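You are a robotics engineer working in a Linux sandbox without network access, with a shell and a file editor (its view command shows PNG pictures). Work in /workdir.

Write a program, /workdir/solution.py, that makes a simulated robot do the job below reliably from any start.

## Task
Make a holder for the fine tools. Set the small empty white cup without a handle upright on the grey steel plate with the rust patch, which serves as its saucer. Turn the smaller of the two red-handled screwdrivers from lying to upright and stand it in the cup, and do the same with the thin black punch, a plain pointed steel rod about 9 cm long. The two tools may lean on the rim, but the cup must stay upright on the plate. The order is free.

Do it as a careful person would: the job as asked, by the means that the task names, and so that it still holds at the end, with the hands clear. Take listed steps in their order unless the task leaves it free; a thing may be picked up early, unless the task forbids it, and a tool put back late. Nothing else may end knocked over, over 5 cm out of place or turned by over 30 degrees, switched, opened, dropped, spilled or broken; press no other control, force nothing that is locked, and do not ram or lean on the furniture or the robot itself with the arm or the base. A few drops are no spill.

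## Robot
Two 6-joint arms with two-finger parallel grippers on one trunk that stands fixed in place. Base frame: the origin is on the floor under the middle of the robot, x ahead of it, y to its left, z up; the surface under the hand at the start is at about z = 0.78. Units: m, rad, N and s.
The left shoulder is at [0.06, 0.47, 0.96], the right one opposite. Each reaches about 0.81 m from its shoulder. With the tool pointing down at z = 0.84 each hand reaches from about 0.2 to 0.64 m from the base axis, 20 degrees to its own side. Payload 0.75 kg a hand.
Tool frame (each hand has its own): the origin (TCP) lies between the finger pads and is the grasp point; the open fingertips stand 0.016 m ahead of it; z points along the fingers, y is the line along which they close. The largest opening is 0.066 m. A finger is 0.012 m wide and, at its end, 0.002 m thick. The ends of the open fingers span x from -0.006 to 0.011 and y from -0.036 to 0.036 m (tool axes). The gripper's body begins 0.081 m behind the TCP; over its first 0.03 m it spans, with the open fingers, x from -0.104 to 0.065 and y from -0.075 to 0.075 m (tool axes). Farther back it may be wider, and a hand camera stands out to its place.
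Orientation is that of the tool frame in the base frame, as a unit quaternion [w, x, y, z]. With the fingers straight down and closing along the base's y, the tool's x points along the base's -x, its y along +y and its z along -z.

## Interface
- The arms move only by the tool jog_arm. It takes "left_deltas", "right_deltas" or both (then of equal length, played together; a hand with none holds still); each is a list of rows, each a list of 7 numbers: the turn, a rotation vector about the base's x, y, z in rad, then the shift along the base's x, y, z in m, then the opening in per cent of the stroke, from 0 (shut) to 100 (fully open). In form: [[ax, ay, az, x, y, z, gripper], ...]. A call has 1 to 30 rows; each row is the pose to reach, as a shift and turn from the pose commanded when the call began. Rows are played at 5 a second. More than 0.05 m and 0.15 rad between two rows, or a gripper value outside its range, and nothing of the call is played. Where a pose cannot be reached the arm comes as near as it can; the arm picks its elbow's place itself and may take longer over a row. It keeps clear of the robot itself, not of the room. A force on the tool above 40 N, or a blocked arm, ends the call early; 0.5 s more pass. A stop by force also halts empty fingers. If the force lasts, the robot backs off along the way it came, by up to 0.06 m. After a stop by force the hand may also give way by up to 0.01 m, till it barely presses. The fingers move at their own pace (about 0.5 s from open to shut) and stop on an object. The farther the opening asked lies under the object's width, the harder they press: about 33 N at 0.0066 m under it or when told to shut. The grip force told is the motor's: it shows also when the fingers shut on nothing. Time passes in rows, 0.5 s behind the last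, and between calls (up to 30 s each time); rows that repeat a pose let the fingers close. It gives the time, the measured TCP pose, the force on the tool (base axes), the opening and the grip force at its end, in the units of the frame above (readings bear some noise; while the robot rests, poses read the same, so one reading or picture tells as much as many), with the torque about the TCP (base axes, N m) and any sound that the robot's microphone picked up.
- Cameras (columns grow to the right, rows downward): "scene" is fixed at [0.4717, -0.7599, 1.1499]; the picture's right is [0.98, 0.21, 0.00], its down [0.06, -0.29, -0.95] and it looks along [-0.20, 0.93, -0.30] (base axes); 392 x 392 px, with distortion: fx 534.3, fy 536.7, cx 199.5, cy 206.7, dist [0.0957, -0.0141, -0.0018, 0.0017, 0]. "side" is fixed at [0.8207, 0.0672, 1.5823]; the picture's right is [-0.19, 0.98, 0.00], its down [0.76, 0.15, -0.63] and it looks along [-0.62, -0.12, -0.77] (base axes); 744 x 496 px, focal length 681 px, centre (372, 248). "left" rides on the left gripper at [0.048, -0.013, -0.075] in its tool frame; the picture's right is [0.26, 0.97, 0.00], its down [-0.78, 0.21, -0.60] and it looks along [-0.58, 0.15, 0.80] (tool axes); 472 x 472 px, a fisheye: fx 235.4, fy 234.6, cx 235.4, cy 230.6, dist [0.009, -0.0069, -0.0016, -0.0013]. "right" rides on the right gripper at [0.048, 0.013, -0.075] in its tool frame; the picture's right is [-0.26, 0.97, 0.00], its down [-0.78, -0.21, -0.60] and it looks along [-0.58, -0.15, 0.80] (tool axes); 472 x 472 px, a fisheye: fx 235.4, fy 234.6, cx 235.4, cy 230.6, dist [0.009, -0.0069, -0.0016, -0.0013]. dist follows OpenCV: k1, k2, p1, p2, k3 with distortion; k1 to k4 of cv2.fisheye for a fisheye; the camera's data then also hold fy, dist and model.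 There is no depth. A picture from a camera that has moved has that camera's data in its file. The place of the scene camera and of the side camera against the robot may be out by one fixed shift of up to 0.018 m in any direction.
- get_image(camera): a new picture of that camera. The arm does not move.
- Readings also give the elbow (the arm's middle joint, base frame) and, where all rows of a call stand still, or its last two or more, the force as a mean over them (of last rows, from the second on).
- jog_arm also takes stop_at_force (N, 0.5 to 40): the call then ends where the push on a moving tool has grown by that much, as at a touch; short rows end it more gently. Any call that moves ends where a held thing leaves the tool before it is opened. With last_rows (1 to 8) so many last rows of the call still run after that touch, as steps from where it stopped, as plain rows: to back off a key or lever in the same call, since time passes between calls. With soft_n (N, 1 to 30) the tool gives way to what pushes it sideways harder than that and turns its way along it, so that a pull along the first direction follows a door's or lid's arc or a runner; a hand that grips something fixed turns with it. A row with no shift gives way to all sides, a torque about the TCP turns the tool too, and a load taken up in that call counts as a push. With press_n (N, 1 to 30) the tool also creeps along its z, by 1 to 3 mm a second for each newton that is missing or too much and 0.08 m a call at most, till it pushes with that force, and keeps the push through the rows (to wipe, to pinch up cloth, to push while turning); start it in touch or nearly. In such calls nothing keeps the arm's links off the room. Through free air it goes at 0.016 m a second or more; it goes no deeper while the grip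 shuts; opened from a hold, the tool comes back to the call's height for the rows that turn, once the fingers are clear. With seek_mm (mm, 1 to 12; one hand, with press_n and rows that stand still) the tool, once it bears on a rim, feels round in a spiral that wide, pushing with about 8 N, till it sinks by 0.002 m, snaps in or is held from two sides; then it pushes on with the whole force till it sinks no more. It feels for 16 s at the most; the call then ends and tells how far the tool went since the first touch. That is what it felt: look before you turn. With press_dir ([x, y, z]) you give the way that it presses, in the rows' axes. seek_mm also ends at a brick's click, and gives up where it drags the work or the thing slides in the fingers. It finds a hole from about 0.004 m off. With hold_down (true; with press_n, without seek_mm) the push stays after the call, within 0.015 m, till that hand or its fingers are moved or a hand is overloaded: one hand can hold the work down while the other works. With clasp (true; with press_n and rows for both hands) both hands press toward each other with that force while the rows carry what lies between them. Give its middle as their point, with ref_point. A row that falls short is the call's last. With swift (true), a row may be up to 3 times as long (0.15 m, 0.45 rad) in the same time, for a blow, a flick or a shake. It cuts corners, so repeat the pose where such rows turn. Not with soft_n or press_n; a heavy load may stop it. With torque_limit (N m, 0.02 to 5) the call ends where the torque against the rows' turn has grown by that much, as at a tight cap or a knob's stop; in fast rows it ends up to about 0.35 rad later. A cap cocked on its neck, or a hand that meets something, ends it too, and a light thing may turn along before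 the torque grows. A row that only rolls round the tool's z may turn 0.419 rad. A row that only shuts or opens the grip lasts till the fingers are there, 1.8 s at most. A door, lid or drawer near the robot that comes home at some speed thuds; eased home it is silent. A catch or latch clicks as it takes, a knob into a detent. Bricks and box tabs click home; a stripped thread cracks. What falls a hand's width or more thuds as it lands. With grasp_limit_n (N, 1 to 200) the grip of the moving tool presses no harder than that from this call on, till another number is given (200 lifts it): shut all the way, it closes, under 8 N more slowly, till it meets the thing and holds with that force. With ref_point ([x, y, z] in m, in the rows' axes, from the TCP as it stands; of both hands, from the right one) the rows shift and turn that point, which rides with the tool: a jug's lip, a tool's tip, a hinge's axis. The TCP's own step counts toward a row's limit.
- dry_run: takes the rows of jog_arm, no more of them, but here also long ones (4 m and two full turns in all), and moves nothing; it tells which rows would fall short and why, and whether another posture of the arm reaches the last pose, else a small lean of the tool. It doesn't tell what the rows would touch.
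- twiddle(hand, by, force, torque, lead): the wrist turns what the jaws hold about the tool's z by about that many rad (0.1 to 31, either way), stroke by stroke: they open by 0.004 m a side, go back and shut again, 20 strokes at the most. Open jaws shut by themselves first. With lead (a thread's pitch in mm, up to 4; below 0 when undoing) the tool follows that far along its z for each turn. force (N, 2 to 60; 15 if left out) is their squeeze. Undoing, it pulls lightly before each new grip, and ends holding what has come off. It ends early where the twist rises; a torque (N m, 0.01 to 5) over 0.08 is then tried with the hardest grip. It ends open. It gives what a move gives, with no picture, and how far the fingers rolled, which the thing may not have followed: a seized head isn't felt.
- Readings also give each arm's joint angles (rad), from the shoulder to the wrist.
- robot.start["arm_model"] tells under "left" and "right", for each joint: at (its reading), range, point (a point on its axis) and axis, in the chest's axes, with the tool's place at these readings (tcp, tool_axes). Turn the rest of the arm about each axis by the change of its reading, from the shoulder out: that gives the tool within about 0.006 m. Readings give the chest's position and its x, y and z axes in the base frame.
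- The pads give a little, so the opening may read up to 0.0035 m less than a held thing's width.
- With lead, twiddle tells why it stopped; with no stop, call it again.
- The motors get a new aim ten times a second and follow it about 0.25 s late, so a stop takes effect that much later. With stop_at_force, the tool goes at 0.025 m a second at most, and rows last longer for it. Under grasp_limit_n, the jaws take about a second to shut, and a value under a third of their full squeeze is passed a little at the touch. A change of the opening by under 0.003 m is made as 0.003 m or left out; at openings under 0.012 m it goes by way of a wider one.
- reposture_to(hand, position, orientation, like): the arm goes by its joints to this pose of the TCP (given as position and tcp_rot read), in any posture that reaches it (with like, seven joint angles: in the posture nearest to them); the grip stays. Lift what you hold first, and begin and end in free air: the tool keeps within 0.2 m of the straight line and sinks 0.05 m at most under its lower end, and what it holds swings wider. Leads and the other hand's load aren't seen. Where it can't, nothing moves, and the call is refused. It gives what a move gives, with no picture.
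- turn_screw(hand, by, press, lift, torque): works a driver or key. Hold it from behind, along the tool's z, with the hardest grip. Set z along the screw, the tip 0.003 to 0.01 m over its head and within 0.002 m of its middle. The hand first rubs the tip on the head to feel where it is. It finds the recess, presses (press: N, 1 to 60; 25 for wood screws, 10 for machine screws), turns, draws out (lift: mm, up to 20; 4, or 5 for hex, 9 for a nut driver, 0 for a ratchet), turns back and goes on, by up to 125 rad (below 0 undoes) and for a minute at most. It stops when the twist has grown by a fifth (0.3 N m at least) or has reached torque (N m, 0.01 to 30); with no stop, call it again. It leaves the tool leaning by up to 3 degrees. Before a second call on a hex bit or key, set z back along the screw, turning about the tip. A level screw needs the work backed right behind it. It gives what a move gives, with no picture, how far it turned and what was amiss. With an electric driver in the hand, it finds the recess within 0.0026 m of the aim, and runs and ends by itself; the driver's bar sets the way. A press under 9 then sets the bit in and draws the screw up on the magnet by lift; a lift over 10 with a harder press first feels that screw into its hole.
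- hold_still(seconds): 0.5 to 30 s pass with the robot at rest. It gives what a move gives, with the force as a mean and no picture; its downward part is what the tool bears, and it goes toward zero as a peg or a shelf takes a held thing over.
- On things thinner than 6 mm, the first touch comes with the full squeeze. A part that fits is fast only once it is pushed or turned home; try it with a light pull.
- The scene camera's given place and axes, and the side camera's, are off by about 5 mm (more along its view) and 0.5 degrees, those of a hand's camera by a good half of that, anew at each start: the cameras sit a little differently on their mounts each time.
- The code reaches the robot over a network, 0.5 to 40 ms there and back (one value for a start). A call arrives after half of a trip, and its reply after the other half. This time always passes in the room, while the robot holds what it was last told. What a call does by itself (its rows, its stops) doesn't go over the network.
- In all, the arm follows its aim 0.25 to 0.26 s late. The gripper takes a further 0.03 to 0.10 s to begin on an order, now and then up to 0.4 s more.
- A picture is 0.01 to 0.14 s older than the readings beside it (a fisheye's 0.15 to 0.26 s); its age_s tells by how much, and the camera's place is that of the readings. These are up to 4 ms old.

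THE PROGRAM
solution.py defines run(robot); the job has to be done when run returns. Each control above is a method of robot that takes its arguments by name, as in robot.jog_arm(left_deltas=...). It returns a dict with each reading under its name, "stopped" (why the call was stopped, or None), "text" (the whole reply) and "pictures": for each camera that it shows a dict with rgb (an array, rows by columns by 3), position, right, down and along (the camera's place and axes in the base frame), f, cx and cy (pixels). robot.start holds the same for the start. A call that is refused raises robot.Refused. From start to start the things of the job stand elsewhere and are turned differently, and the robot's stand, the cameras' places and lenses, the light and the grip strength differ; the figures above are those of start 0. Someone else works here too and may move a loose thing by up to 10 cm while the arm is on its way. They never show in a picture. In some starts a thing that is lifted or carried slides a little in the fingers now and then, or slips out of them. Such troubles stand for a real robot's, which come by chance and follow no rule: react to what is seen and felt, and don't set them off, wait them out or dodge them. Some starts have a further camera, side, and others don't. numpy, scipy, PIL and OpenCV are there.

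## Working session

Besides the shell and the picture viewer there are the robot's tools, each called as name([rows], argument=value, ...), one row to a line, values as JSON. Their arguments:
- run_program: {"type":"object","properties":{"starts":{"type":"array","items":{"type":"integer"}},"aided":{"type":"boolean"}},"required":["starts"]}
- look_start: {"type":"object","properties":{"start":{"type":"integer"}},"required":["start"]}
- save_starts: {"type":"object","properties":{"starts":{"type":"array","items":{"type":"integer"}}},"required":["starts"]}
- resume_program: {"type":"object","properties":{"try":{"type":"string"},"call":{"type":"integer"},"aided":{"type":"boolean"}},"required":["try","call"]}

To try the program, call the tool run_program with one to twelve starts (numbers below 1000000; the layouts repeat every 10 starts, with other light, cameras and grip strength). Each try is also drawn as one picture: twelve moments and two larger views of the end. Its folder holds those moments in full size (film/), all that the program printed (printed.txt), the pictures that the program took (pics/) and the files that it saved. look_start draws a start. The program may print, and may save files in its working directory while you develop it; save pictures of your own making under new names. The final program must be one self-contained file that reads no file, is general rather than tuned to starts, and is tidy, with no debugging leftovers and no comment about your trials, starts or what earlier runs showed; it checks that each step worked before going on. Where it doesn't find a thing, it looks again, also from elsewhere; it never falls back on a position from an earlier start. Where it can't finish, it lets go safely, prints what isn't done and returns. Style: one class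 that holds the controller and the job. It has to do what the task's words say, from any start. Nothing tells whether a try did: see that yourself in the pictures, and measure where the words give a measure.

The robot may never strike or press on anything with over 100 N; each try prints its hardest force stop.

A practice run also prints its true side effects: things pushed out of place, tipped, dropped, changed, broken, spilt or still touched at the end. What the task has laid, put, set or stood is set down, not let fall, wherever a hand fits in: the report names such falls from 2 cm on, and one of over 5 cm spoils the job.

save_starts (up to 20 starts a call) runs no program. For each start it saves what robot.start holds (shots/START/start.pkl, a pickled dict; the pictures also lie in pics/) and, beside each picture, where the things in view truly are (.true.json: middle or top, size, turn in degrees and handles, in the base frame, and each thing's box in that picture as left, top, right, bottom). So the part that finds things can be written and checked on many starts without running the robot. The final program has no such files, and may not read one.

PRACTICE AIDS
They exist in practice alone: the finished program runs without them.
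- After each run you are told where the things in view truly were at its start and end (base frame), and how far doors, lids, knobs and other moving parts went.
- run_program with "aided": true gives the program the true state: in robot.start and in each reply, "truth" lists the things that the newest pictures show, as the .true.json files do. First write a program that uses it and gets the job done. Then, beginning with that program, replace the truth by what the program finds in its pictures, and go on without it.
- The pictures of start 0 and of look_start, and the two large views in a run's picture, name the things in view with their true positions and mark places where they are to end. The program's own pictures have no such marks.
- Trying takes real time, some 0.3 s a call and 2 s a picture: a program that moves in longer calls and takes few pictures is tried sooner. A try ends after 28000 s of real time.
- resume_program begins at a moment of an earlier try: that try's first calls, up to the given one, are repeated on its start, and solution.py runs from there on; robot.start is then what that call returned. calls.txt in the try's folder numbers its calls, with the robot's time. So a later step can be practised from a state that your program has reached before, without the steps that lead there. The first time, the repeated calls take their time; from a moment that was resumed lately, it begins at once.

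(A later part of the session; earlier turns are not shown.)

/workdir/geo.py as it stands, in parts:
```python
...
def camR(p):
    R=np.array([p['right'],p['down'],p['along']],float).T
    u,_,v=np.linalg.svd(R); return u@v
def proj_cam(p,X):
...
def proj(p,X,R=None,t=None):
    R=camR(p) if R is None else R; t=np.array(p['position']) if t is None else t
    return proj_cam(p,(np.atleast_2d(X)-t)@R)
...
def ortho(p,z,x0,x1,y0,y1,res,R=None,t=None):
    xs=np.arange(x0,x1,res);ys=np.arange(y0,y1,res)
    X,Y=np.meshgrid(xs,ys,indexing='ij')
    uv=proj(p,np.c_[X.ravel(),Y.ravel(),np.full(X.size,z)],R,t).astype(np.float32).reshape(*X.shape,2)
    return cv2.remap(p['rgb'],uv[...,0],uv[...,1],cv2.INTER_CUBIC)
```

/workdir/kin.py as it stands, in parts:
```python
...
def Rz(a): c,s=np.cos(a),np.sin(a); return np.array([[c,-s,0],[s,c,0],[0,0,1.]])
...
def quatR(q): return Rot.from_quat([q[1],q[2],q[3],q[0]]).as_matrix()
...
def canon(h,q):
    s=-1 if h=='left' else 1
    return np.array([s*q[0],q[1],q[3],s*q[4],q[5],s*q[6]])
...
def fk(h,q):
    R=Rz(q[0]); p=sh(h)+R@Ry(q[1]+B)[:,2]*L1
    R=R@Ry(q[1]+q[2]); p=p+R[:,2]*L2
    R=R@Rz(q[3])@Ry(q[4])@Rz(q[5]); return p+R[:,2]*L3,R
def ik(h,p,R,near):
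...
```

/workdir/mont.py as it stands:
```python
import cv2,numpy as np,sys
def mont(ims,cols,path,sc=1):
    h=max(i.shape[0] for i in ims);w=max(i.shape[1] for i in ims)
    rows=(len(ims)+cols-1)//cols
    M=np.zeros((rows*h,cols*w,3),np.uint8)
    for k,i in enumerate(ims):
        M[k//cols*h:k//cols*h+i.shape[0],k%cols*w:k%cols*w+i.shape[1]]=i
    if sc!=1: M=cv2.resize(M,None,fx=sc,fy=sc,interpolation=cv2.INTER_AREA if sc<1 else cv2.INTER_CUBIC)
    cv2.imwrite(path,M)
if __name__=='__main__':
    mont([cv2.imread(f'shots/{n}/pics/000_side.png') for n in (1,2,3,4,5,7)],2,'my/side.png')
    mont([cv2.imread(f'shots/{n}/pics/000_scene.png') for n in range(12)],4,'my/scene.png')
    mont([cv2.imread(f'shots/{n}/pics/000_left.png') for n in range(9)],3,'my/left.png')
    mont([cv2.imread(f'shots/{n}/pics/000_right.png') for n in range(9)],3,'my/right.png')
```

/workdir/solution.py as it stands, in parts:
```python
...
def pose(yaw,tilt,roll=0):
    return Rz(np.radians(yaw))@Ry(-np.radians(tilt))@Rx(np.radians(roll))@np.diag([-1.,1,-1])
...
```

View /workdir/my/a.png

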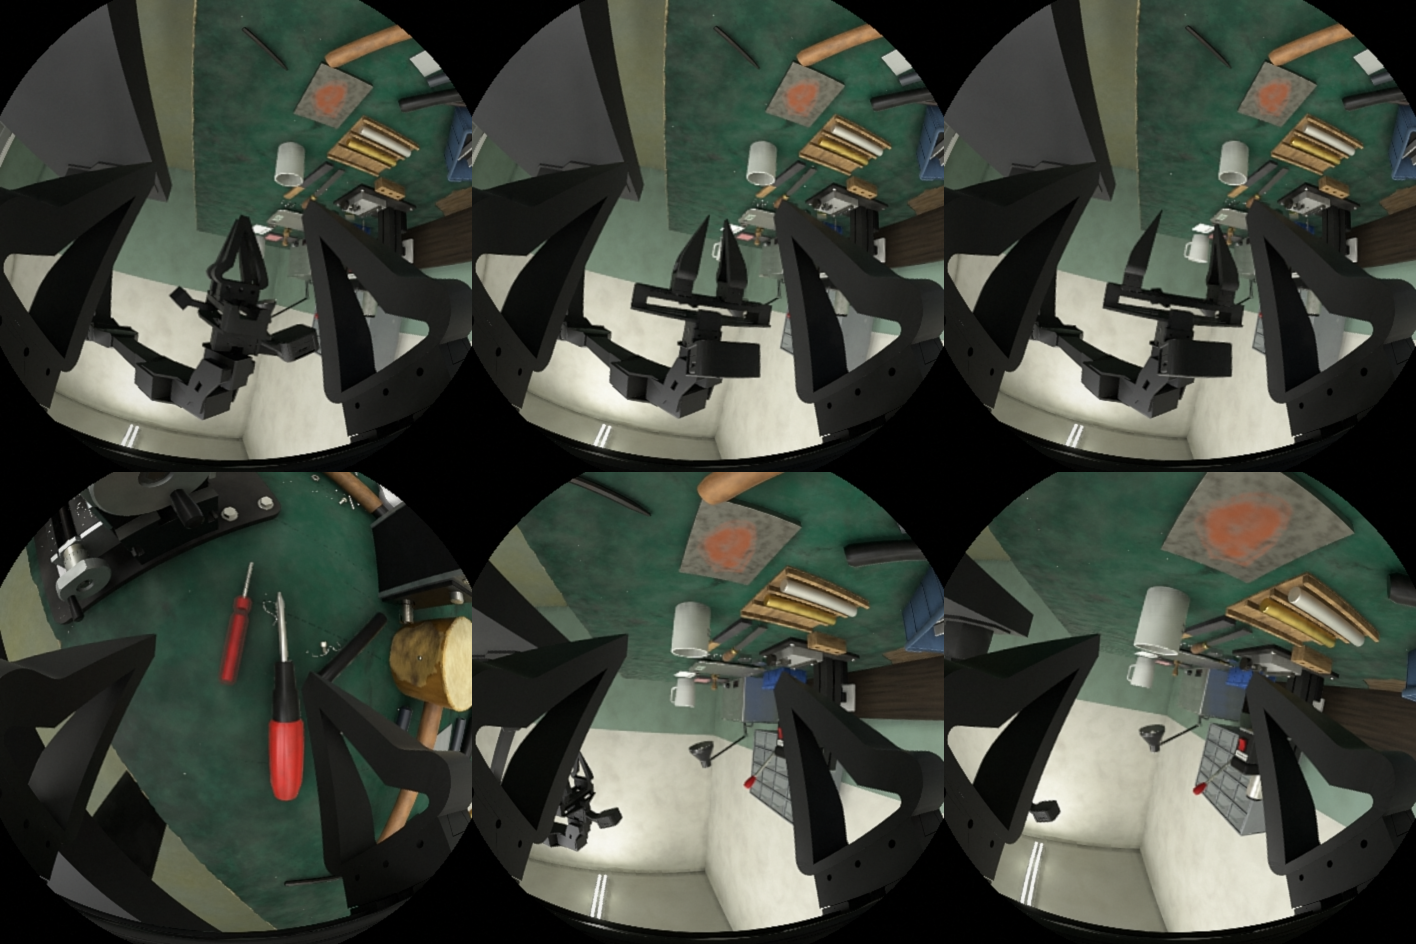

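```bash
cd /workdir; cat > reg.py <<'E'
from geo import *; from kin import *
import sys
from scipy.optimize import least_squares
np.set_printoptions(precision=1,suppress=True,linewidth=200)
X0,X1,Y0,Y1,RES=0.24,0.66,-0.46,0.36,0.001
xs=np.arange(X0,X1,RES);ys=np.arange(Y0,Y1,RES);GX,GY=np.meshgrid(xs,ys,indexing='ij')
G=np.stack([GX,GY,np.full_like(GX,0.78)],-1)
def matmask(rgb):
    b=cv2.GaussianBlur(rgb.astype(np.float32),(0,0),1.2)+2
    r=np.log(b[...,1]/b[...,0]);g=np.log(b[...,1]/b[...,2])
    m=(r>0.2)&(g>0.02)&(b[...,1]>25)&(b[...,1]<130)
    return cv2.erode(m.astype(np.uint8),np.ones((7,7)))
def feat(p,R,t,sig=1.5):
    Xc=(G.reshape(-1,3)-t)@R
    uv=proj_cam(p,Xc).astype(np.float32).reshape(*GX.shape,2)
    L=np.log(p['rgb'].astype(np.float32)+5)
    o=cv2.remap(L[...,0]*0.6+L[...,1]*0.4,uv[...,0],uv[...,1],cv2.INTER_LINEAR)
    m=cv2.remap(matmask(p['rgb']),uv[...,0],uv[...,1],cv2.INTER_NEAREST).astype(np.float32)
    d=np.linalg.norm(Xc,axis=1).reshape(GX.shape); px=d*d/(t[2]-0.78)/p['f']
    m*=(px<0.0035)&(Xc[:,2].reshape(GX.shape)>0)
    bl=lambda s:cv2.GaussianBlur(o*m,(0,0),s)/(cv2.GaussianBlur(m,(0,0),s)+1e-6)
    return (bl(sig)-bl(sig*6))*m,m,px
def refine(p,R,t,M,MM,sig):
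    f,m,px=feat(p,R,t,sig)
    idx=np.argwhere((m>0)[::2,::2])*2
    P=G[idx[:,0],idx[:,1]]; d=(P-t)@R; val=f[idx[:,0],idx[:,1]]; w=1/np.maximum(px[idx[:,0],idx[:,1]],0.001)*0.001
    gx=cv2.Sobel(M,cv2.CV_32F,0,1)/8/RES; gy=cv2.Sobel(M,cv2.CV_32F,1,0)/8/RES
    from scipy.ndimage import map_coordinates as mc
    def pts(R,t):
        D=d@R.T; return (t+D*((0.78-t[2])/D[:,2])[:,None])[:,:2]
    for it in range(12):
        Q=pts(R,t); c=[(Q[:,0]-X0)/RES,(Q[:,1]-Y0)/RES]
        ok=mc(MM,c,order=1)>0.99; a=mc(M,c,order=1); k=a[ok].std()/val[ok].std()
        r=a-val*k; J=[]
        ax,ay=mc(gx,c,order=1),mc(gy,c,order=1)
        for j in range(6):
            e=np.zeros(6);e[j]=1e-5
            dq=(pts(Rot.from_rotvec(e[:3]).as_matrix()@R,t+e[3:])-Q)/1e-5; J.append(ax*dq[:,0]+ay*dq[:,1])
        J=np.array(J).T; W=ok*w/np.sqrt(1+(r/(2*np.median(abs(r[ok]))))**2)
        e=-np.linalg.lstsq(J*W[:,None],r*W,rcond=None)[0]*1.3
        R=Rot.from_rotvec(e[:3]).as_matrix()@R;t=t+e[3:]
    return R,t,np.corrcoef(a[ok],val[ok])[0,1],ok.sum()
def coarse(p,R,t,M):
    best=(-1,)
    Ms=cv2.copyMakeBorder(cv2.resize(M,None,fx=.5,fy=.5,interpolation=cv2.INTER_AREA),30,30,30,30,0)
    for rx in(-3,0,3):
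      for ry in(-3,0,3):
        R1=Rot.from_rotvec(np.radians([rx,ry,0])).as_matrix()@R
        f,m,px=feat(p,R1,t,3); f=cv2.resize(f*np.minimum(1,0.0015/px).astype(np.float32),None,fx=.5,fy=.5,interpolation=cv2.INTER_AREA)
        for rz in(-5,-2.5,0,2.5,5):
            A=cv2.getRotationMatrix2D(((t[1]-Y0)/RES/2,(t[0]-X0)/RES/2),rz,1); g=cv2.warpAffine(f,A,f.shape[::-1])
            s=cv2.matchTemplate(Ms,g,cv2.TM_CCORR)/np.linalg.norm(g); i,j=np.unravel_index(s.argmax(),s.shape)
            if s.max()>best[0]: best=(s.max(),Rz(np.radians(rz))@R1,t+np.array([i-30,j-30,0])*2*RES)
    return best[1:]
if __name__=='__main__':
    run=sys.argv[1]
    st,log=pickle.load(open(run+'/log.pkl','rb'))[:2]
    p=st['pictures']['side']; R=camR(p);t=np.array(p['position'])
    maps={s:feat(p,R,t,s)[:2] for s in(3,1.5)}
    poses={}
    for rnd in range(3):
        acc={s:[maps[s][0]*0.1,maps[s][1]*0.1] for s in maps}
        for k,(c,o,l) in enumerate(log):
            if c not in('left','right'): continue
            p=o['pictures'][c]
            try:
                if k in poses and poses[k][2]>0.5: R,t=poses[k][:2]
                else:
                    R,t=coarse(p,camR(p),np.array(p['position']),maps[3][0])
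                    for _ in range(2): R,t,cc,n=refine(p,R,t,*maps[3],3)
                for _ in range(2): R,t,cc,n=refine(p,R,t,*maps[1.5],1.5)
            except Exception as e: continue
            poses[k]=(R,t,cc,n)
            if cc>0.5:
                for s in maps:
                    f,m,px=feat(p,R,t,s); w=(m/(1+(px/0.001)**2)).astype(np.float32); acc[s][0]+=f*w;acc[s][1]+=w
        maps={s:(acc[s][0]/(acc[s][1]+1e-6),(acc[s][1]>0.05).astype(np.float32)) for s in maps}
    pickle.dump(poses,open(run+'/poses.pkl','wb'))
    for k,(R,t,cc,n) in poses.items():
        c,o,l=log[k];p=o['pictures'][c];R0=camR(p);t0=np.array(p['position']);tcp=np.array(l[c+'_position'])
        E=R@R0.T; dp=t+E@(tcp-t0)-tcp
        q=canon(c,l[c+'_joint angles'])
        print(k,c,np.round(tcp*100),np.degrees(q).round(),'| rot(radial frame)',Rz(q[0]).T@np.degrees(Rot.from_matrix(E).as_rotvec()),'tcp',dp*1000,'cc %.2f'%cc,n)
E
(time python3 reg.py runs/003_start0 > my/r0.txt) 2>&1 | grep real & python3 reg.py runs/003_start7 > my/r7.txt 2>/dev/null; wait; cat my/r0.txt my/r7.txt | sed 's/rot(radial frame)//; s/\. / /g; s/  */ /g'
```

```text
real	2m41.785s
0 left [ 33 15 101.] [-47 25 67 -6 107 -18.] | [ 2.9 2.8 -1.5] tcp [-1.8 13.5 1.7] cc 0.95 17883
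1 left [34 18 91.] [-55 19 96 19 75 67.] | [ 3.3 3 -1.4] tcp [1.2 9.4 1.5] cc 0.95 18462
2 left [37 21 94.] [-52 16 95 25 78 72.] | [ 3.4 2.9 -1.1] tcp [1 9 3.1] cc 0.96 19285
3 left [34 18 93.] [-55 16 96 19 75 67.] | [ 3.3 2.9 -1.4] tcp [1.7 9.4 2.7] cc 0.96 19406
4 left [36 22 86.] [-50 20 107 24 62 65.] | [ 3.4 2.6 -1.8] tcp [ 1.4 10.2 1.7] cc 0.96 14678
5 left [33 10 95.] [-54 21 82 -0 78 -3.] | [ 3.1 2.9 -1.7] tcp [-0.6 11.8 -1.6] cc 0.94 21372
6 left [33 6 88.] [-57 32 77 0 72 -97.] | [ 2.8 2.9 -1.9] tcp [-3.8 14.2 -2.8] cc 0.91 13156
7 left [33 5 88.] [-57 40 63 -1 87 -7.] | [ 3 3 -1.8] tcp [-0.7 11.8 -2.4] cc 0.95 22138
8 left [37 8 90.] [-53 40 61 4 90 -1.] | [ 2.9 3 -1.4] tcp [-0.6 11.1 -2 ] cc 0.95 21255
9 left [33 5 89.] [-56 40 63 -1 88 -6.] | [ 3 3 -1.7] tcp [-0.7 11.9 -2.3] cc 0.95 22533
10 left [42 -1 98.] [-54 25 77 3 40 -5.] | [ 3.2 2.9 -1.6] tcp [-2.3 4.2 -6.2] cc 0.92 19245
11 left [41 -1 93.] [-46 27 93 -71 26 87.] | [ 1.9 1 -4.2] tcp [-12.8 -4.6 -6.1] cc 0.93 12632
12 left [43 1 94.] [-43 27 92 -65 28 93.] | [ 1.8 1.2 -4.3] tcp [-11.1 -4.7 -6.9] cc 0.91 12616
13 left [41 -1 93.] [-46 27 94 -71 26 87.] | [ 1.9 1 -4.3] tcp [-12.5 -4.8 -5.8] cc 0.92 12612
14 left [44 -5 90.] [-46 38 83 -83 26 98.] | [ 2 0.8 -4.1] tcp [-13.6 -6.5 -5.4] cc 0.86 9681
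15 left [33 10 99.] [-54 22 74 -1 87 -4.] | [ 3.1 2.9 -1.4] tcp [-1 11.5 -1 ] cc 0.95 22708
16 right [ 35 -15 100.] [ 45 29 63 5 108 16.] | [-0.3 -1.3 -6 ] tcp [-10.5 4.2 4.8] cc 0.90 25975
17 right [ 46 -24 95.] [29 23 79 0 80 -1.] | [ 1.5 -1.6 -6.3] tcp [-8.1 0.7 5.2] cc 0.82 24620
18 right [ 44 -21 97.] [32 21 78 6 82 5.] | [ 1.5 -1.3 -6.4] tcp [-8.4 1.3 6.4] cc 0.88 29849
19 right [ 46 -25 96.] [29 21 80 1 79 -1.] | [ 1.7 -1.7 -6.3] tcp [-7.8 0.3 5.5] cc 0.87 25150
20 right [ 46 -25 89.] [29 25 87 1 68 -1.] | [ 1.6 -1.7 -6.5] tcp [-7.8 0.2 4.4] cc 0.80 17813
21 right [46 -8 92.] [44 48 41 0 91 14.] | [ 1.4 -1.7 -6.1] tcp [-8.6 4 5 ] cc 0.83 20781
22 right [46 -8 85.] [44 50 51 0 79 14.] | [ 1.4 -1.7 -6.3] tcp [-8.9 4.4 3.7] cc 0.89 13740
23 right [33 -8 91.] [ 61 30 77 -14 78 -75.] | [ 0.8 -2.6 -5.9] tcp [-12.8 6.2 3.5] cc 0.85 19203
24 right [33 -8 87.] [50 30 84 15 68 83.] | [ 0.7 -0.6 -6.7] tcp [-10.4 5.6 4.5] cc 0.90 18737
25 right [29 -5 90.] [52 29 83 21 70 88.] | [ 0.7 0 -6.7] tcp [-10.6 6 5.4] cc 0.91 21584
26 right [33 -8 88.] [49 28 85 16 68 83.] | [ 0.8 -0.5 -6.7] tcp [-10.1 5.2 5 ] cc 0.90 20105
27 right [ 33 -15 97.] [50 14 88 0 79 10.] | [ 1.4 -1.8 -6.3] tcp [-11.4 4.5 6.4] cc 0.90 26642
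28 right [ 39 -12 95.] [ 61 12 110 -63 42 93.] | [ 4 -4.3 -3.4] tcp [-16.3 2.5 2.9] cc 0.81 12799
29 right [ 37 -11 97.] [ 64 10 108 -57 45 99.] | [ 3.8 -4.4 -3.4] tcp [-16.4 3.2 3.3] cc 0.79 15752
30 right [ 39 -12 96.] [ 61 10 110 -62 42 93.] | [ 4 -4.4 -3.2] tcp [-16.7 2.5 3.5] cc 0.79 12285
31 right [ 35 -15 100.] [48 14 83 0 83 18.] | [ 1.4 -1.9 -6.2] tcp [-11.7 4.2 6.8] cc 0.91 31364
32 left [ 35 5 105.] [-43 9 91 -39 54 63.] | [ 2.9 1.9 -3 ] tcp [-8.4 2.9 -7.8] cc 0.90 16552
33 left [ 35 5 105.] [-43 9 91 -39 54 63.] | [ 2.8 1.9 -3 ] tcp [-8.5 3.1 -8.2] cc 0.91 16478
34 left [ 35 5 105.] [-43 9 91 -39 54 63.] | [ 2.8 1.9 -3 ] tcp [-8.2 3.1 -7.9] cc 0.91 16490
0 left [ 33 15 101.] [-47 25 66 -6 107 -18.] | [-0.5 0.5 2.4] tcp [-4.9 -0.6 5.7] cc 0.94 17965
1 left [34 18 91.] [-55 19 96 19 76 66.] | [-0.8 -0.4 2.9] tcp [-4.3 -1.7 2.3] cc 0.94 18759
2 left [37 21 94.] [-52 16 94 25 78 73.] | [-0.9 -0.7 2.9] tcp [-4.3 -1.3 2 ] cc 0.95 20409
3 left [34 18 93.] [-55 16 96 20 75 67.] | [-0.8 -0.5 2.9] tcp [-4.3 -2.2 2.6] cc 0.96 19634
4 left [36 22 86.] [-50 20 106 24 62 65.] | [-0.6 -0.6 3 ] tcp [-4.3 -1.7 1.3] cc 0.95 15509
5 left [33 10 95.] [-54 21 81 -1 78 -3.] | [-1.1 0.3 2.7] tcp [-5.3 -1.4 3.6] cc 0.95 21434
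6 left [33 6 88.] [-57 33 76 0 72 -97.] | [-1.2 0.5 2.9] tcp [-6.5 -3.7 3.1] cc 0.91 14606
7 left [33 5 88.] [-57 41 63 -2 87 -6.] | [-0.7 0.4 2.7] tcp [-5.2 -2.5 3.2] cc 0.89 21778
8 left [37 8 90.] [-53 41 61 4 90 -1.] | [-0.7 0.2 2.7] tcp [-5.2 -1.9 2.8] cc 0.94 20805
9 left [33 5 89.] [-56 41 63 -2 87 -6.] | [-0.7 0.4 2.7] tcp [-5.2 -2.3 3.1] cc 0.91 21843
10 left [40 -2 98.] [-56 25 78 5 40 -8.] | [-2.3 0.1 2.4] tcp [-3.5 -1.8 2.4] cc 0.91 18504
11 left [40 -1 94.] [-48 25 95 -72 24 87.] | [-2.7 0.6 1.8] tcp [-1.3 -2.8 3.7] cc 0.89 10688
12 left [42 0 94.] [-44 25 94 -66 27 93.] | [-2.8 0.8 1.8] tcp [-0.4 -2.5 3.6] cc 0.90 10998
13 left [40 -1 94.] [-47 25 95 -71 24 87.] | [-2.7 0.6 1.8] tcp [-1.4 -2.8 3.7] cc 0.91 10738
14 left [43 -5 90.] [-47 37 86 -87 24 102.] | [-2.8 0.6 1.6] tcp [-0.3 -2.2 4.2] cc 0.87 8529
15 left [33 10 99.] [-54 22 74 -1 87 -3.] | [-1 0.3 2.6] tcp [-5.4 -1.4 4.1] cc 0.95 22777
16 right [ 35 -15 100.] [ 45 28 63 6 109 16.] | [-3 0.3 1.1] tcp [ 1.9 -5.4 -0.5] cc 0.87 22703
17 right [ 31 -16 95.] [51 12 95 0 75 20.] | [-3 0.2 2 ] tcp [ 2.5 -5.2 0.7] cc 0.90 21419
18 right [ 28 -13 98.] [54 10 93 6 77 27.] | [-2.9 0.2 1.8] tcp [ 1.8 -5.5 0.3] cc 0.87 21716
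19 right [ 31 -16 97.] [51 10 95 0 75 21.] | [-2.9 0.2 1.9] tcp [ 2.5 -5.2 1.4] cc 0.90 22088
20 right [ 31 -16 90.] [ 51 15 103 0 62 21.] | [-2.7 0.2 2.5] tcp [ 1.5 -4.6 0.2] cc 0.85 18643
21 right [44 -9 92.] [45 42 52 0 86 15.] | [-3.1 0.3 1.3] tcp [ 2.5 -2.9 0.1] cc 0.80 22834
22 right [44 -9 85.] [45 45 60 0 75 15.] | [-3 0.3 1.9] tcp [ 1.8 -2.7 -1.1] cc 0.80 15361
23 right [33 -8 91.] [ 61 30 77 -14 79 -75.] | [-2.6 0.5 1.9] tcp [-1.9 0.3 1.6] cc 0.76 15687
24 right [33 -8 87.] [49 30 85 16 68 83.] | [-2.9 0.5 2.5] tcp [-2 -7.9 -3.9] cc 0.85 15143
25 right [29 -5 90.] [52 28 83 21 71 89.] | [-3 0.5 2.3] tcp [-3.2 -7.4 -4.6] cc 0.88 16716
26 right [33 -8 88.] [49 28 85 16 68 83.] | [-2.9 0.5 2.4] tcp [-2 -7.5 -3.5] cc 0.86 16517
27 right [ 33 -15 97.] [50 14 88 0 79 10.] | [-2.9 0.2 1.7] tcp [ 2.5 -4.6 1.4] cc 0.88 23981
28 right [ 38 -13 95.] [ 62 10 113 -63 43 95.] | [-2.7 -0 2.7] tcp [-1 3.8 9.3] cc 0.80 13268
29 right [ 35 -11 97.] [ 66 8 111 -58 45 101.] | [-2.8 0.1 2.5] tcp [-0.9 2.8 9.6] cc 0.78 15518
30 right [ 38 -12 97.] [ 63 8 113 -63 43 95.] | [-2.8 0 2.5] tcp [-0.7 4 9.9] cc 0.82 12661
31 right [ 35 -15 100.] [48 14 83 0 83 18.] | [-3 0.2 1.4] tcp [ 2.9 -5.3 1.7] cc 0.88 25943
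32 left [ 35 5 105.] [-43 9 91 -40 54 63.] | [-2.3 1 1.9] tcp [-2.9 -1.5 4.3] cc 0.89 13811
33 left [ 35 5 105.] [-43 9 90 -40 54 63.] | [-2.3 1 1.8] tcp [-3 -1.6 4.9] cc 0.90 13721
34 left [ 35 5 105.] [-43 9 90 -40 54 63.] | [-2.3 1 1.8] tcp [-2.9 -1.4 4.7] cc 0.89 13748
```

```bash
cd /workdir
cat > t3.py <<'E'
from geo import *; from kin import *
from scipy.optimize import least_squares
np.set_printoptions(precision=1,suppress=True,linewidth=200)
def mount(h):
    s=-1 if h=='left' else 1
    a=np.array([-0.58,-0.15*s,0.8]);return np.array([0.048,0.0133*s,-0.074])
for run in ('runs/003_start0','runs/003_start7'):
    st,log=pickle.load(open(run+'/log.pkl','rb'))[:2]; poses=pickle.load(open(run+'/poses.pkl','rb'))
    D=[]
    for k,(R,t,cc,n) in poses.items():
        c,o,l=log[k];p=o['pictures'][c]; q=canon(c,l[c+'_joint angles']); D.append((c,q,camR(p),np.array(p['position']),R,t,k))
    def res(x,model,pr=True):
        out=[]
        for c,q,R0,t0,R,t,k in D:
            o=0 if c=='left' else 15
            p,Rt=fk(c,q); d=x[o:o+6].copy()
            if model>=2:
                pp=[fk(c,q+np.eye(6)[j]*1e-4)[0] for j in range(6)]; tau=np.array([(a-p)[2]/1e-4 for a in pp])
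                d-=tau*x[35:41]
            p2,R2=fk(c,q+d)
            E=R2@Rt.T; Rm=E@R0@Rot.from_rotvec(x[o+6:o+9]).as_matrix(); tm=p2+E@(t0-p)+R2@x[o+9:o+12]+x[o+12:o+15]
            W=Rz(x[30]); Rm=W@Rm; tm=W@(tm-[.4,0,.78])*(1+x[31])+[.4,0,.78]+[x[32],x[33],0]
            out+=list(np.degrees(Rot.from_matrix(R@Rm.T).as_rotvec())/0.2)+list((t-tm)*1000/0.7)
        sg=np.array(([.05]*6+[.005]*3+[.0025]*3+[.01 if model in(1,3) else 1e-5]*3)*2+[.01,.02,.02,.02,1]+[.05]*6)
        return np.r_[out,x/sg] if pr else np.array(out).reshape(-1,6)*([.2]*3+[.7]*3)
    for model in(0,1,2,3):
        x=least_squares(res,np.zeros(41),args=(model,),x_scale=0.01).x
        r=res(x,model,False); print(run,model,'rms',r.std(0).round(2).tolist(),'max',abs(r).max(0))
        for o in(0,15): print('   dq',np.degrees(x[o:o+6]),'mount',np.degrees(x[o+6:o+9]),x[o+9:o+12]*1000,'base',x[o+12:o+15]*1000)
        print('   world',x[30:34]*1000,x[35:]*1000)
E
python3 t3.py
```

```text
runs/003_start0 0 rms [0.16, 0.1, 0.1, 0.45, 0.41, 0.44] max [0.4 0.2 0.4 1.2 1.2 1.2]
   dq [ 0.1  0.6 -0.3  3.   2.5  0.4] mount [0.1 0.1 0.1] [-1.9  2.3  2.8] base [ 0. -0.  0.]
   dq [ 0.4  0.4 -0.6  1.1 -1.4  5.5] mount [-0.   0.3  0.3] [-0.2 -0.9 -1.9] base [-0.  0.  0.]
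   world [-13.9  14.8  -8.4  -4.2] [0. 0. 0. 0. 0. 0.]
runs/003_start0 1 rms [0.14, 0.1, 0.1, 0.44, 0.38, 0.42] max [0.3 0.3 0.3 1.2 1.2 1.2]
   dq [-0.3  0.4 -0.   3.   2.4  0.5] mount [0.1 0.1 0. ] [-1.8  2.5  2.8] base [ 3.6 -1.7 -0.5]
   dq [-0.3  0.2 -0.4  1.1 -1.4  5.4] mount [-0.   0.3  0.3] [-0.4 -1.  -1.8] base [-5.5  1.5 -0.8]
   world [-4.7 16.5 -7.5 -0.8] [0. 0. 0. 0. 0. 0.]
runs/003_start0 2 rms [0.12, 0.1, 0.1, 0.43, 0.39, 0.43] max [0.4 0.2 0.3 1.3 1.1 1.2]
   dq [ 0.2  0.9 -0.6  3.   2.5  0.5] mount [0.1 0.1 0. ] [-2.   2.3  2.8] base [ 0. -0.  0.]
   dq [ 0.3  0.6 -0.9  1.1 -1.4  5.5] mount [-0.1  0.3  0.3] [-0.3 -0.8 -1.9] base [-0.  0. -0.]
   world [-13.1  15.7  -9.   -4.1] [ -0.   -7.2  12.3 -33.4 -14.5   0. ]
runs/003_start0 3 rms [0.11, 0.09, 0.1, 0.4, 0.38, 0.43] max [0.4 0.3 0.3 1.2 1.2 1.2]
   dq [-0.3  0.5 -0.   3.1  2.4  0.5] mount [0.1 0.  0. ] [-1.8  2.5  2.6] base [ 3.4 -1.8 -1. ]
   dq [-0.3  0.3 -0.4  1.1 -1.4  5.4] mount [-0.1  0.3  0.3] [-0.4 -1.  -2.1] base [-5.4  1.5 -1. ]
   world [-4.5 16.9 -7.7 -1. ] [  0.   -2.9   0.3 -33.5  -5.8   0. ]
runs/003_start7 0 rms [0.07, 0.08, 0.06, 0.37, 0.45, 0.48] max [0.2 0.2 0.2 0.9 1.3 1.3]
   dq [ 0.2  0.1 -0.3 -1.2  0.5 -2.1] mount [-0.1  0.1  0. ] [ 0.8  0.8 -0.4] base [-0. -0. -0.]
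   dq [ 1.1  0.3 -0.4 -3.1  0.5  0.2] mount [-0.1  0.1  0.1] [-3.1 -1.2  1.1] base [0. 0. 0.]
   world [ 3.2  9.6 -1.9 -2.5] [0. 0. 0. 0. 0. 0.]
runs/003_start7 1 rms [0.07, 0.06, 0.06, 0.36, 0.39, 0.38] max [0.2 0.2 0.2 0.8 1.1 0.9]
   dq [ 0.3 -0.3 -0.  -1.2  0.6 -2.1] mount [-0.1  0.1  0. ] [ 0.7  1.  -0.9] base [-0.5 -1.5 -2.6]
   dq [ 1.1  0.4 -0.2 -3.   0.3  0.1] mount [-0.2  0.1  0.1] [-3.1 -1.3  2. ] base [0.1 0.7 1.6]
   world [ 1.5 12.  -1.4 -3.1] [0. 0. 0. 0. 0. 0.]
runs/003_start7 2 rms [0.07, 0.08, 0.06, 0.38, 0.45, 0.47] max [0.2 0.2 0.2 0.9 1.2 1.3]
   dq [ 0.2  0.3 -0.4 -1.2  0.5 -2.1] mount [-0.1  0.1  0. ] [ 0.8  0.8 -0.3] base [-0. -0. -0.]
   dq [ 1.1  0.5 -0.5 -3.1  0.5  0.2] mount [-0.1  0.1  0.1] [-3.1 -1.3  1.2] base [0. 0. 0.]
   world [ 3.2 10.2 -2.  -2.5] [  0.   -4.    4.9  -0.3 -11.1   0. ]
runs/003_start7 3 rms [0.06, 0.06, 0.05, 0.35, 0.39, 0.37] max [0.2 0.2 0.2 0.9 1.1 0.9]
   dq [ 0.2 -0.3  0.1 -1.2  0.6 -2.1] mount [-0.1  0.1  0. ] [ 0.8  1.1 -1.1] base [-0.3 -1.6 -2.9]
   dq [ 1.1  0.4 -0.1 -3.   0.3  0.1] mount [-0.2  0.1  0.1] [-3.1 -1.3  1.9] base [0.  0.8 1.6]
   world [ 1.4 12.  -1.3 -3.2] [ -0.   -1.   -4.5  -2.3 -14.    0. ]
```

```bash
cd /workdir
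cat > t4.py <<'E'
from geo import *; from kin import *
from scipy.optimize import least_squares
np.set_printoptions(precision=1,suppress=True,linewidth=200)
for run in ('runs/003_start0','runs/003_start7','runs/003_start19'):
    st,log,mv=pickle.load(open(run+'/log.pkl','rb'))
    for hh in('left','right'):
        D=[(q0,q,qm0,qm) for h,q0,q,qm0,qm,o in mv if h==hh]
        def lag(x):
            L=[];S=[]
            for q0,q,qm0,qm in D:
                p,R=fk(hh,q); qc=ik(hh,p+x[:3],Rot.from_rotvec(x[3:6]).as_matrix()@R,q)
                L.append(qc-qm); S.append(np.where(abs(qm-qm0)>0.012,np.sign(qm-qm0),0))
            return np.array(L),np.array(S)
        def res(x):
            L,S=lag(x); return np.r_[((L-x[6:12]-S*x[12:18])*(S!=0)).ravel()/0.004,x[:6]/0.02]
        x=least_squares(res,np.zeros(18),x_scale=.01).x
        L,S=lag(x); r=(L-x[6:12]-S*x[12:18])
        print(run[5:],hh,'off',x[:6]*1000,'bias',x[6:12]*1000,'fric',x[12:]*1000,'rms',np.array([r[S[:,j]!=0,j].std() for j in range(6)])*1000, 'startrot',Rot.from_matrix(quatR(st[hh+'_tcp_rot'])@np.diag([-1,1,-1])).as_rotvec()*1000)
E
python3 t4.py
```

```text
003_start0 left off [-4.2  2.5  4.8 -2.5 19.2 -2.8] bias [ -0.4 -22.    6.7  -8.1  -1.8   2.2] fric [ 1.6 17.7  8.3  4.   5.2  3.4] rms [2.9 6.8 6.3 4.3 6.9 6. ] startrot [10.  6.  0.]
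003_start0 right off [-0.5  2.   3.7 -2.2 -7.   1.4] bias [  5.5 -13.4 -12.2  -7.2   0.1   7.1] fric [ 1.8 16.6  6.8  4.9  3.   1.5] rms [3.4 6.4 5.9 4.  3.6 3.8] startrot [-4.  8.  2.]
003_start7 left off [-7.8  3.5  7.1  1.5 20.1 -5.6] bias [ -6.9 -34.2  22.1  -6.5  -1.8  -3.8] fric [ 2.3 18.5  7.   2.2  5.2  3.8] rms [1.9 6.4 5.1 5.4 6.9 5.1] startrot [ 8.  6. -2.]
003_start7 right off [-2.6  0.   7.9  1.1 -8.9  5.5] bias [  8.7 -21.4  -6.6  -8.5   3.1   4.7] fric [ 2.1 18.9  7.   3.1  1.5  2.3] rms [3.5 6.1 5.7 4.9 5.8 3.5] startrot [-8.  6.  0.]
003_start19 left off [-5.   1.4  5.2 -2.  24.7 -7.2] bias [ -3.3 -16.9   7.7 -11.7  -3.    2.9] fric [ 2.3 18.5  7.8  3.1  4.6  4. ] rms [2.9 7.9 6.3 7.  8.1 6.9] startrot [10.  8. -2.]
003_start19 right off [ -0.2  -0.    6.9  -3.  -11.8   8.2] bias [  5.1 -21.3  -5.8 -12.    0.1   2.1] fric [ 0.5 17.3  7.8  3.5  3.2  1.8] rms [3.3 6.3 5.2 4.5 3.6 3.7] startrot [-8.  6.  2.]
```

```bash
cd /workdir
cat > t5.py <<'E'
from geo import *; from kin import *; from mont import mont
st,log=pickle.load(open('runs/003_start7/log.pkl','rb'))[:2]; poses=pickle.load(open('runs/003_start7/poses.pkl','rb'))
st2,log2=pickle.load(open('runs/002_start0/log.pkl','rb'))[:2]
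FING=[(0.016,-0.006,0.009,0.003),(-0.035,-0.02,0.024,0.022),(-0.07,-0.022,0.026,0.03)]
BOX=[((-0.022,0.022),(-0.075,0.075),(-0.10,-0.072)),((-0.104,-0.06),(-0.045,0.045),(-0.125,-0.081)),((0.04,0.065),(-0.025,0.025),(-0.098,-0.07)),((-0.03,0.03),(-0.03,0.03),(-0.2,-0.1))]
def finger(w,s):
    P=np.array([(x,s*(w/2+y),z) for z,x0,x1,t in FING for x in(x0,x1) for y in(0,t)])
    return np.concatenate([P[:,None]*a+P[None]*(1-a) for a in(0,.25,.5)]).reshape(-1,3)
def hull(im,uv,k=1,col=(255,0,255)):
    cv2.polylines(im,[cv2.convexHull(np.int32((uv+.5)*k))],True,col,1)
ims=[]
for c,o,l in [log[4],log2[17],log2[-3]]:
    p=o['pictures'][c]; im=np.uint8(255*(p['rgb'][...,::-1]/255.)**0.6).copy(); R=quatR(l[c+'_tcp_rot']);t=np.array(l[c+'_position'])
    for s in(1,-1): hull(im,proj(p,finger(l[c+'_opening'],s)@R.T+t))
    ims.append(im)
for k in(32,33,34):
    c,o,l=log[k];p=o['pictures'][c]; im=cv2.resize(np.uint8(255*(p['rgb'][...,::-1]/255.)**0.6),None,fx=2,fy=2,interpolation=cv2.INTER_CUBIC)
    q=canon('right',l['right_joint angles'])+np.radians([1.1,.3,-.4,-3.1,.5,.2]); t,R=fk('right',q)
    for s in(1,-1): hull(im,proj(p,finger(l['right_opening'],s)@R.T+t,*poses[k][:2]),2)
    for b in BOX: hull(im,proj(p,np.array([(x,y,z) for x in b[0] for y in b[1] for z in b[2]])@R.T+t,*poses[k][:2]),2,(0,255,255))
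    ims.append(im[390:862,250:722])
mont(ims,3,'my/a.png')
p=st['pictures']['side']; o=ortho(p,0.833,0.0,0.3,-0.3,0.3,0.001).astype(int); print([(i,o[i,330].tolist()) for i in range(150,200,4)])
E
python3 t5.py
```

```text
[(150, [92, 91, 89]), (154, [92, 92, 88]), (158, [95, 94, 92]), (162, [94, 94, 92]), (166, [92, 92, 91]), (170, [43, 43, 40]), (174, [25, 25, 23]), (178, [26, 26, 25]), (182, [26, 25, 22]), (186, [25, 26, 22]), (190, [24, 23, 21]), (194, [23, 25, 22]), (198, [25, 26, 22])]
```

View /workdir/my/a.png

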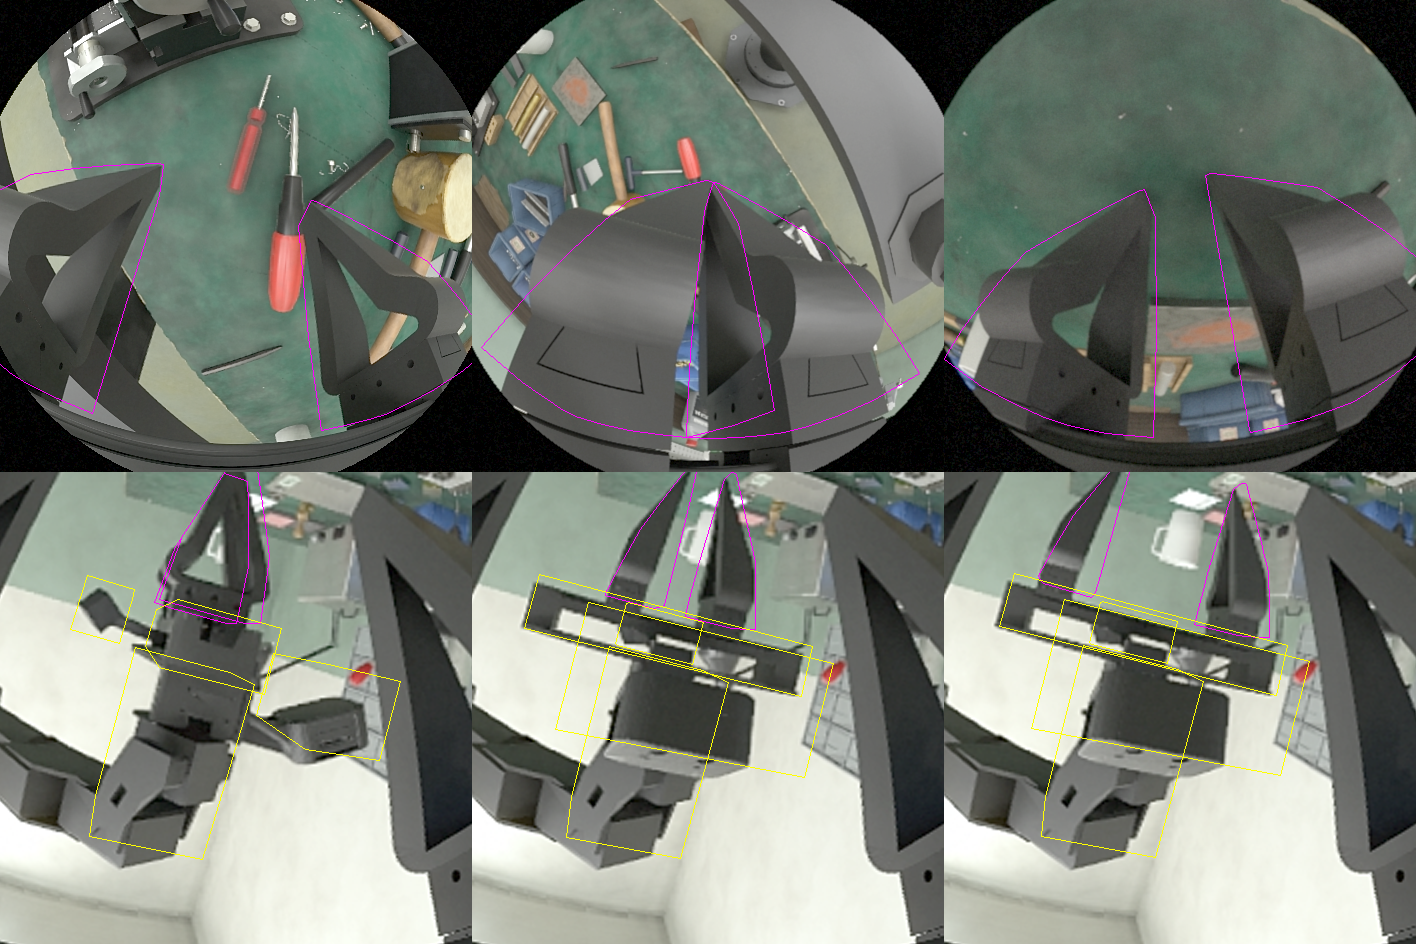

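```bash
cd /workdir
sed -i 's/Rot.from_rotvec(x\[3:6\]).as_matrix()@R,q)/R@Rot.from_rotvec(x[3:6]).as_matrix(),q)/; s/x\[:6\]\/0.02\]/x[:3]\/0.002,x[3:6]\/0.02]/' t4.py; python3 t4.py | sed 's/  */ /g'
cat >> t4.py <<'E'
print(np.c_[np.array([(q-q0) for q0,q,a,b in D])*1000,L*1000][:22].round().astype(int))
E
python3 t4.py | tail -22
```

```text
003_start0 left off [ 0. -0.1 7.9 10.5 -4.5 -0. ] bias [ 0.3 -15.3 -13.6 -0.9 0.3 -0.6] fric [ 1.8 16.6 8.2 3.7 3.6 4.3] rms [2.5 4.6 4.1 3.4 3.6 4.5] startrot [10. 6. 0.]
003_start0 right off [-1. 2.7 3.8 -3.7 -3.9 -0. ] bias [ 4.4 -13.7 -12. 0.6 -1.3 6.2] fric [ 1.9 16.1 6. 4.5 2.3 2.3] rms [2.8 5.9 5.3 3. 3.6 3.5] startrot [-4. 8. 2.]
003_start7 left off [-1.4 0.8 10.9 9.5 -4. 0. ] bias [ -2.2 -25. -4.1 0.4 0.9 -4.9] fric [ 2.6 17.2 7.2 2.6 3.6 4. ] rms [1.5 4.9 3.1 4.5 3.7 4.5] startrot [ 8. 6. -2.]
003_start7 right off [-2.5 0. 7.4 -7.8 -5.8 0. ] bias [ 4.6 -21.4 -5.1 0.7 0.2 4.7] fric [ 2.3 18.2 6.1 2.6 2.7 3.3] rms [1.7 5. 2.9 2.9 2.8 2.3] startrot [-8. 6. 0.]
003_start19 left off [ 1.7 -1. 9.1 13. -5.2 -0. ] bias [ 1.1 -8.3 -18.7 -2.6 -0.7 -0.3] fric [ 2.6 17.4 7.6 2.9 2.7 4.3] rms [2. 6. 4.7 5.3 3.9 4.9] startrot [10. 8. -2.]
003_start19 right off [ 0.3 0.1 6.3 -3.1 -6.6 -0. ] bias [ 0. -18.9 -7.6 -1.4 -0.8 3.7] fric [ 0.7 16.7 6.6 2.9 2.8 2.9] rms [2. 6.3 5.4 2.8 2.6 3.4] startrot [-8. 6. 2.]
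[[ -342  -591   638     0   -46  -692     1   -20    -2     0    -3     1]
 [  440  1026 -1007    96   317   279     1    -7     1     1     0     2]
 [ -257  -168   361   -96  -530  -271     0   -45     8    -4    -7     5]
 [   60   -40   -40   100    50   100     4   -36   -20     1     4    13]
 [  -60    40    40  -100   -50  -100    -2     4    -1    -4    -6     1]
 [    0    73   130     0  -203     0     0    -1    -2    -4    -3     4]
 [  219   325  -667     0   342   219     1    -1   -20    -3     7     7]
 [    0    55   135     0  -190     0     3    -5    -2    -1     0     6]
 [  318  -301   318  -263    44 -1536     1   -39    -7    -4     1    -1]
 [ -216    16   114   547  -172  2747    -2   -20    -2     5    -4     3]
 [   60   -40   -40   100    50   100     2   -44   -16     7     5     8]
 [  -60    40    40  -100   -50  -100    -2    -9     8     0    -2     2]
 [   14  -283    69  -284   194 -1270     2   -37    -5    -1     1    -5]
 [  179   -86   451 -1126  -662  1494    -2   -31    -5    -8    -6     2]
 [   60   -40   -40   100    50   100     1   -34   -14     1     2     5]
 [  -60    40    40  -100   -50  -100    -2     0    -2   -12     1     0]
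 [ -214   120  -567  1126   744 -1355    -2     5   -19     1     3    -1]
 [   10    -5    -5    20    10    20     3    -2   -17     0     1     9]
 [   10    -5    -5    20    10    20    -1    -7   -17     1     2     4]
 [   10    -5    -5    20    10    20     2   -11   -11    -1    -3     6]
 [   10    -5    -5    20    10    20     3   -16   -10    -2    -4    10]
 [   10    -5    -5    20    10    20     3   -21   -15     1     6     9]]
```

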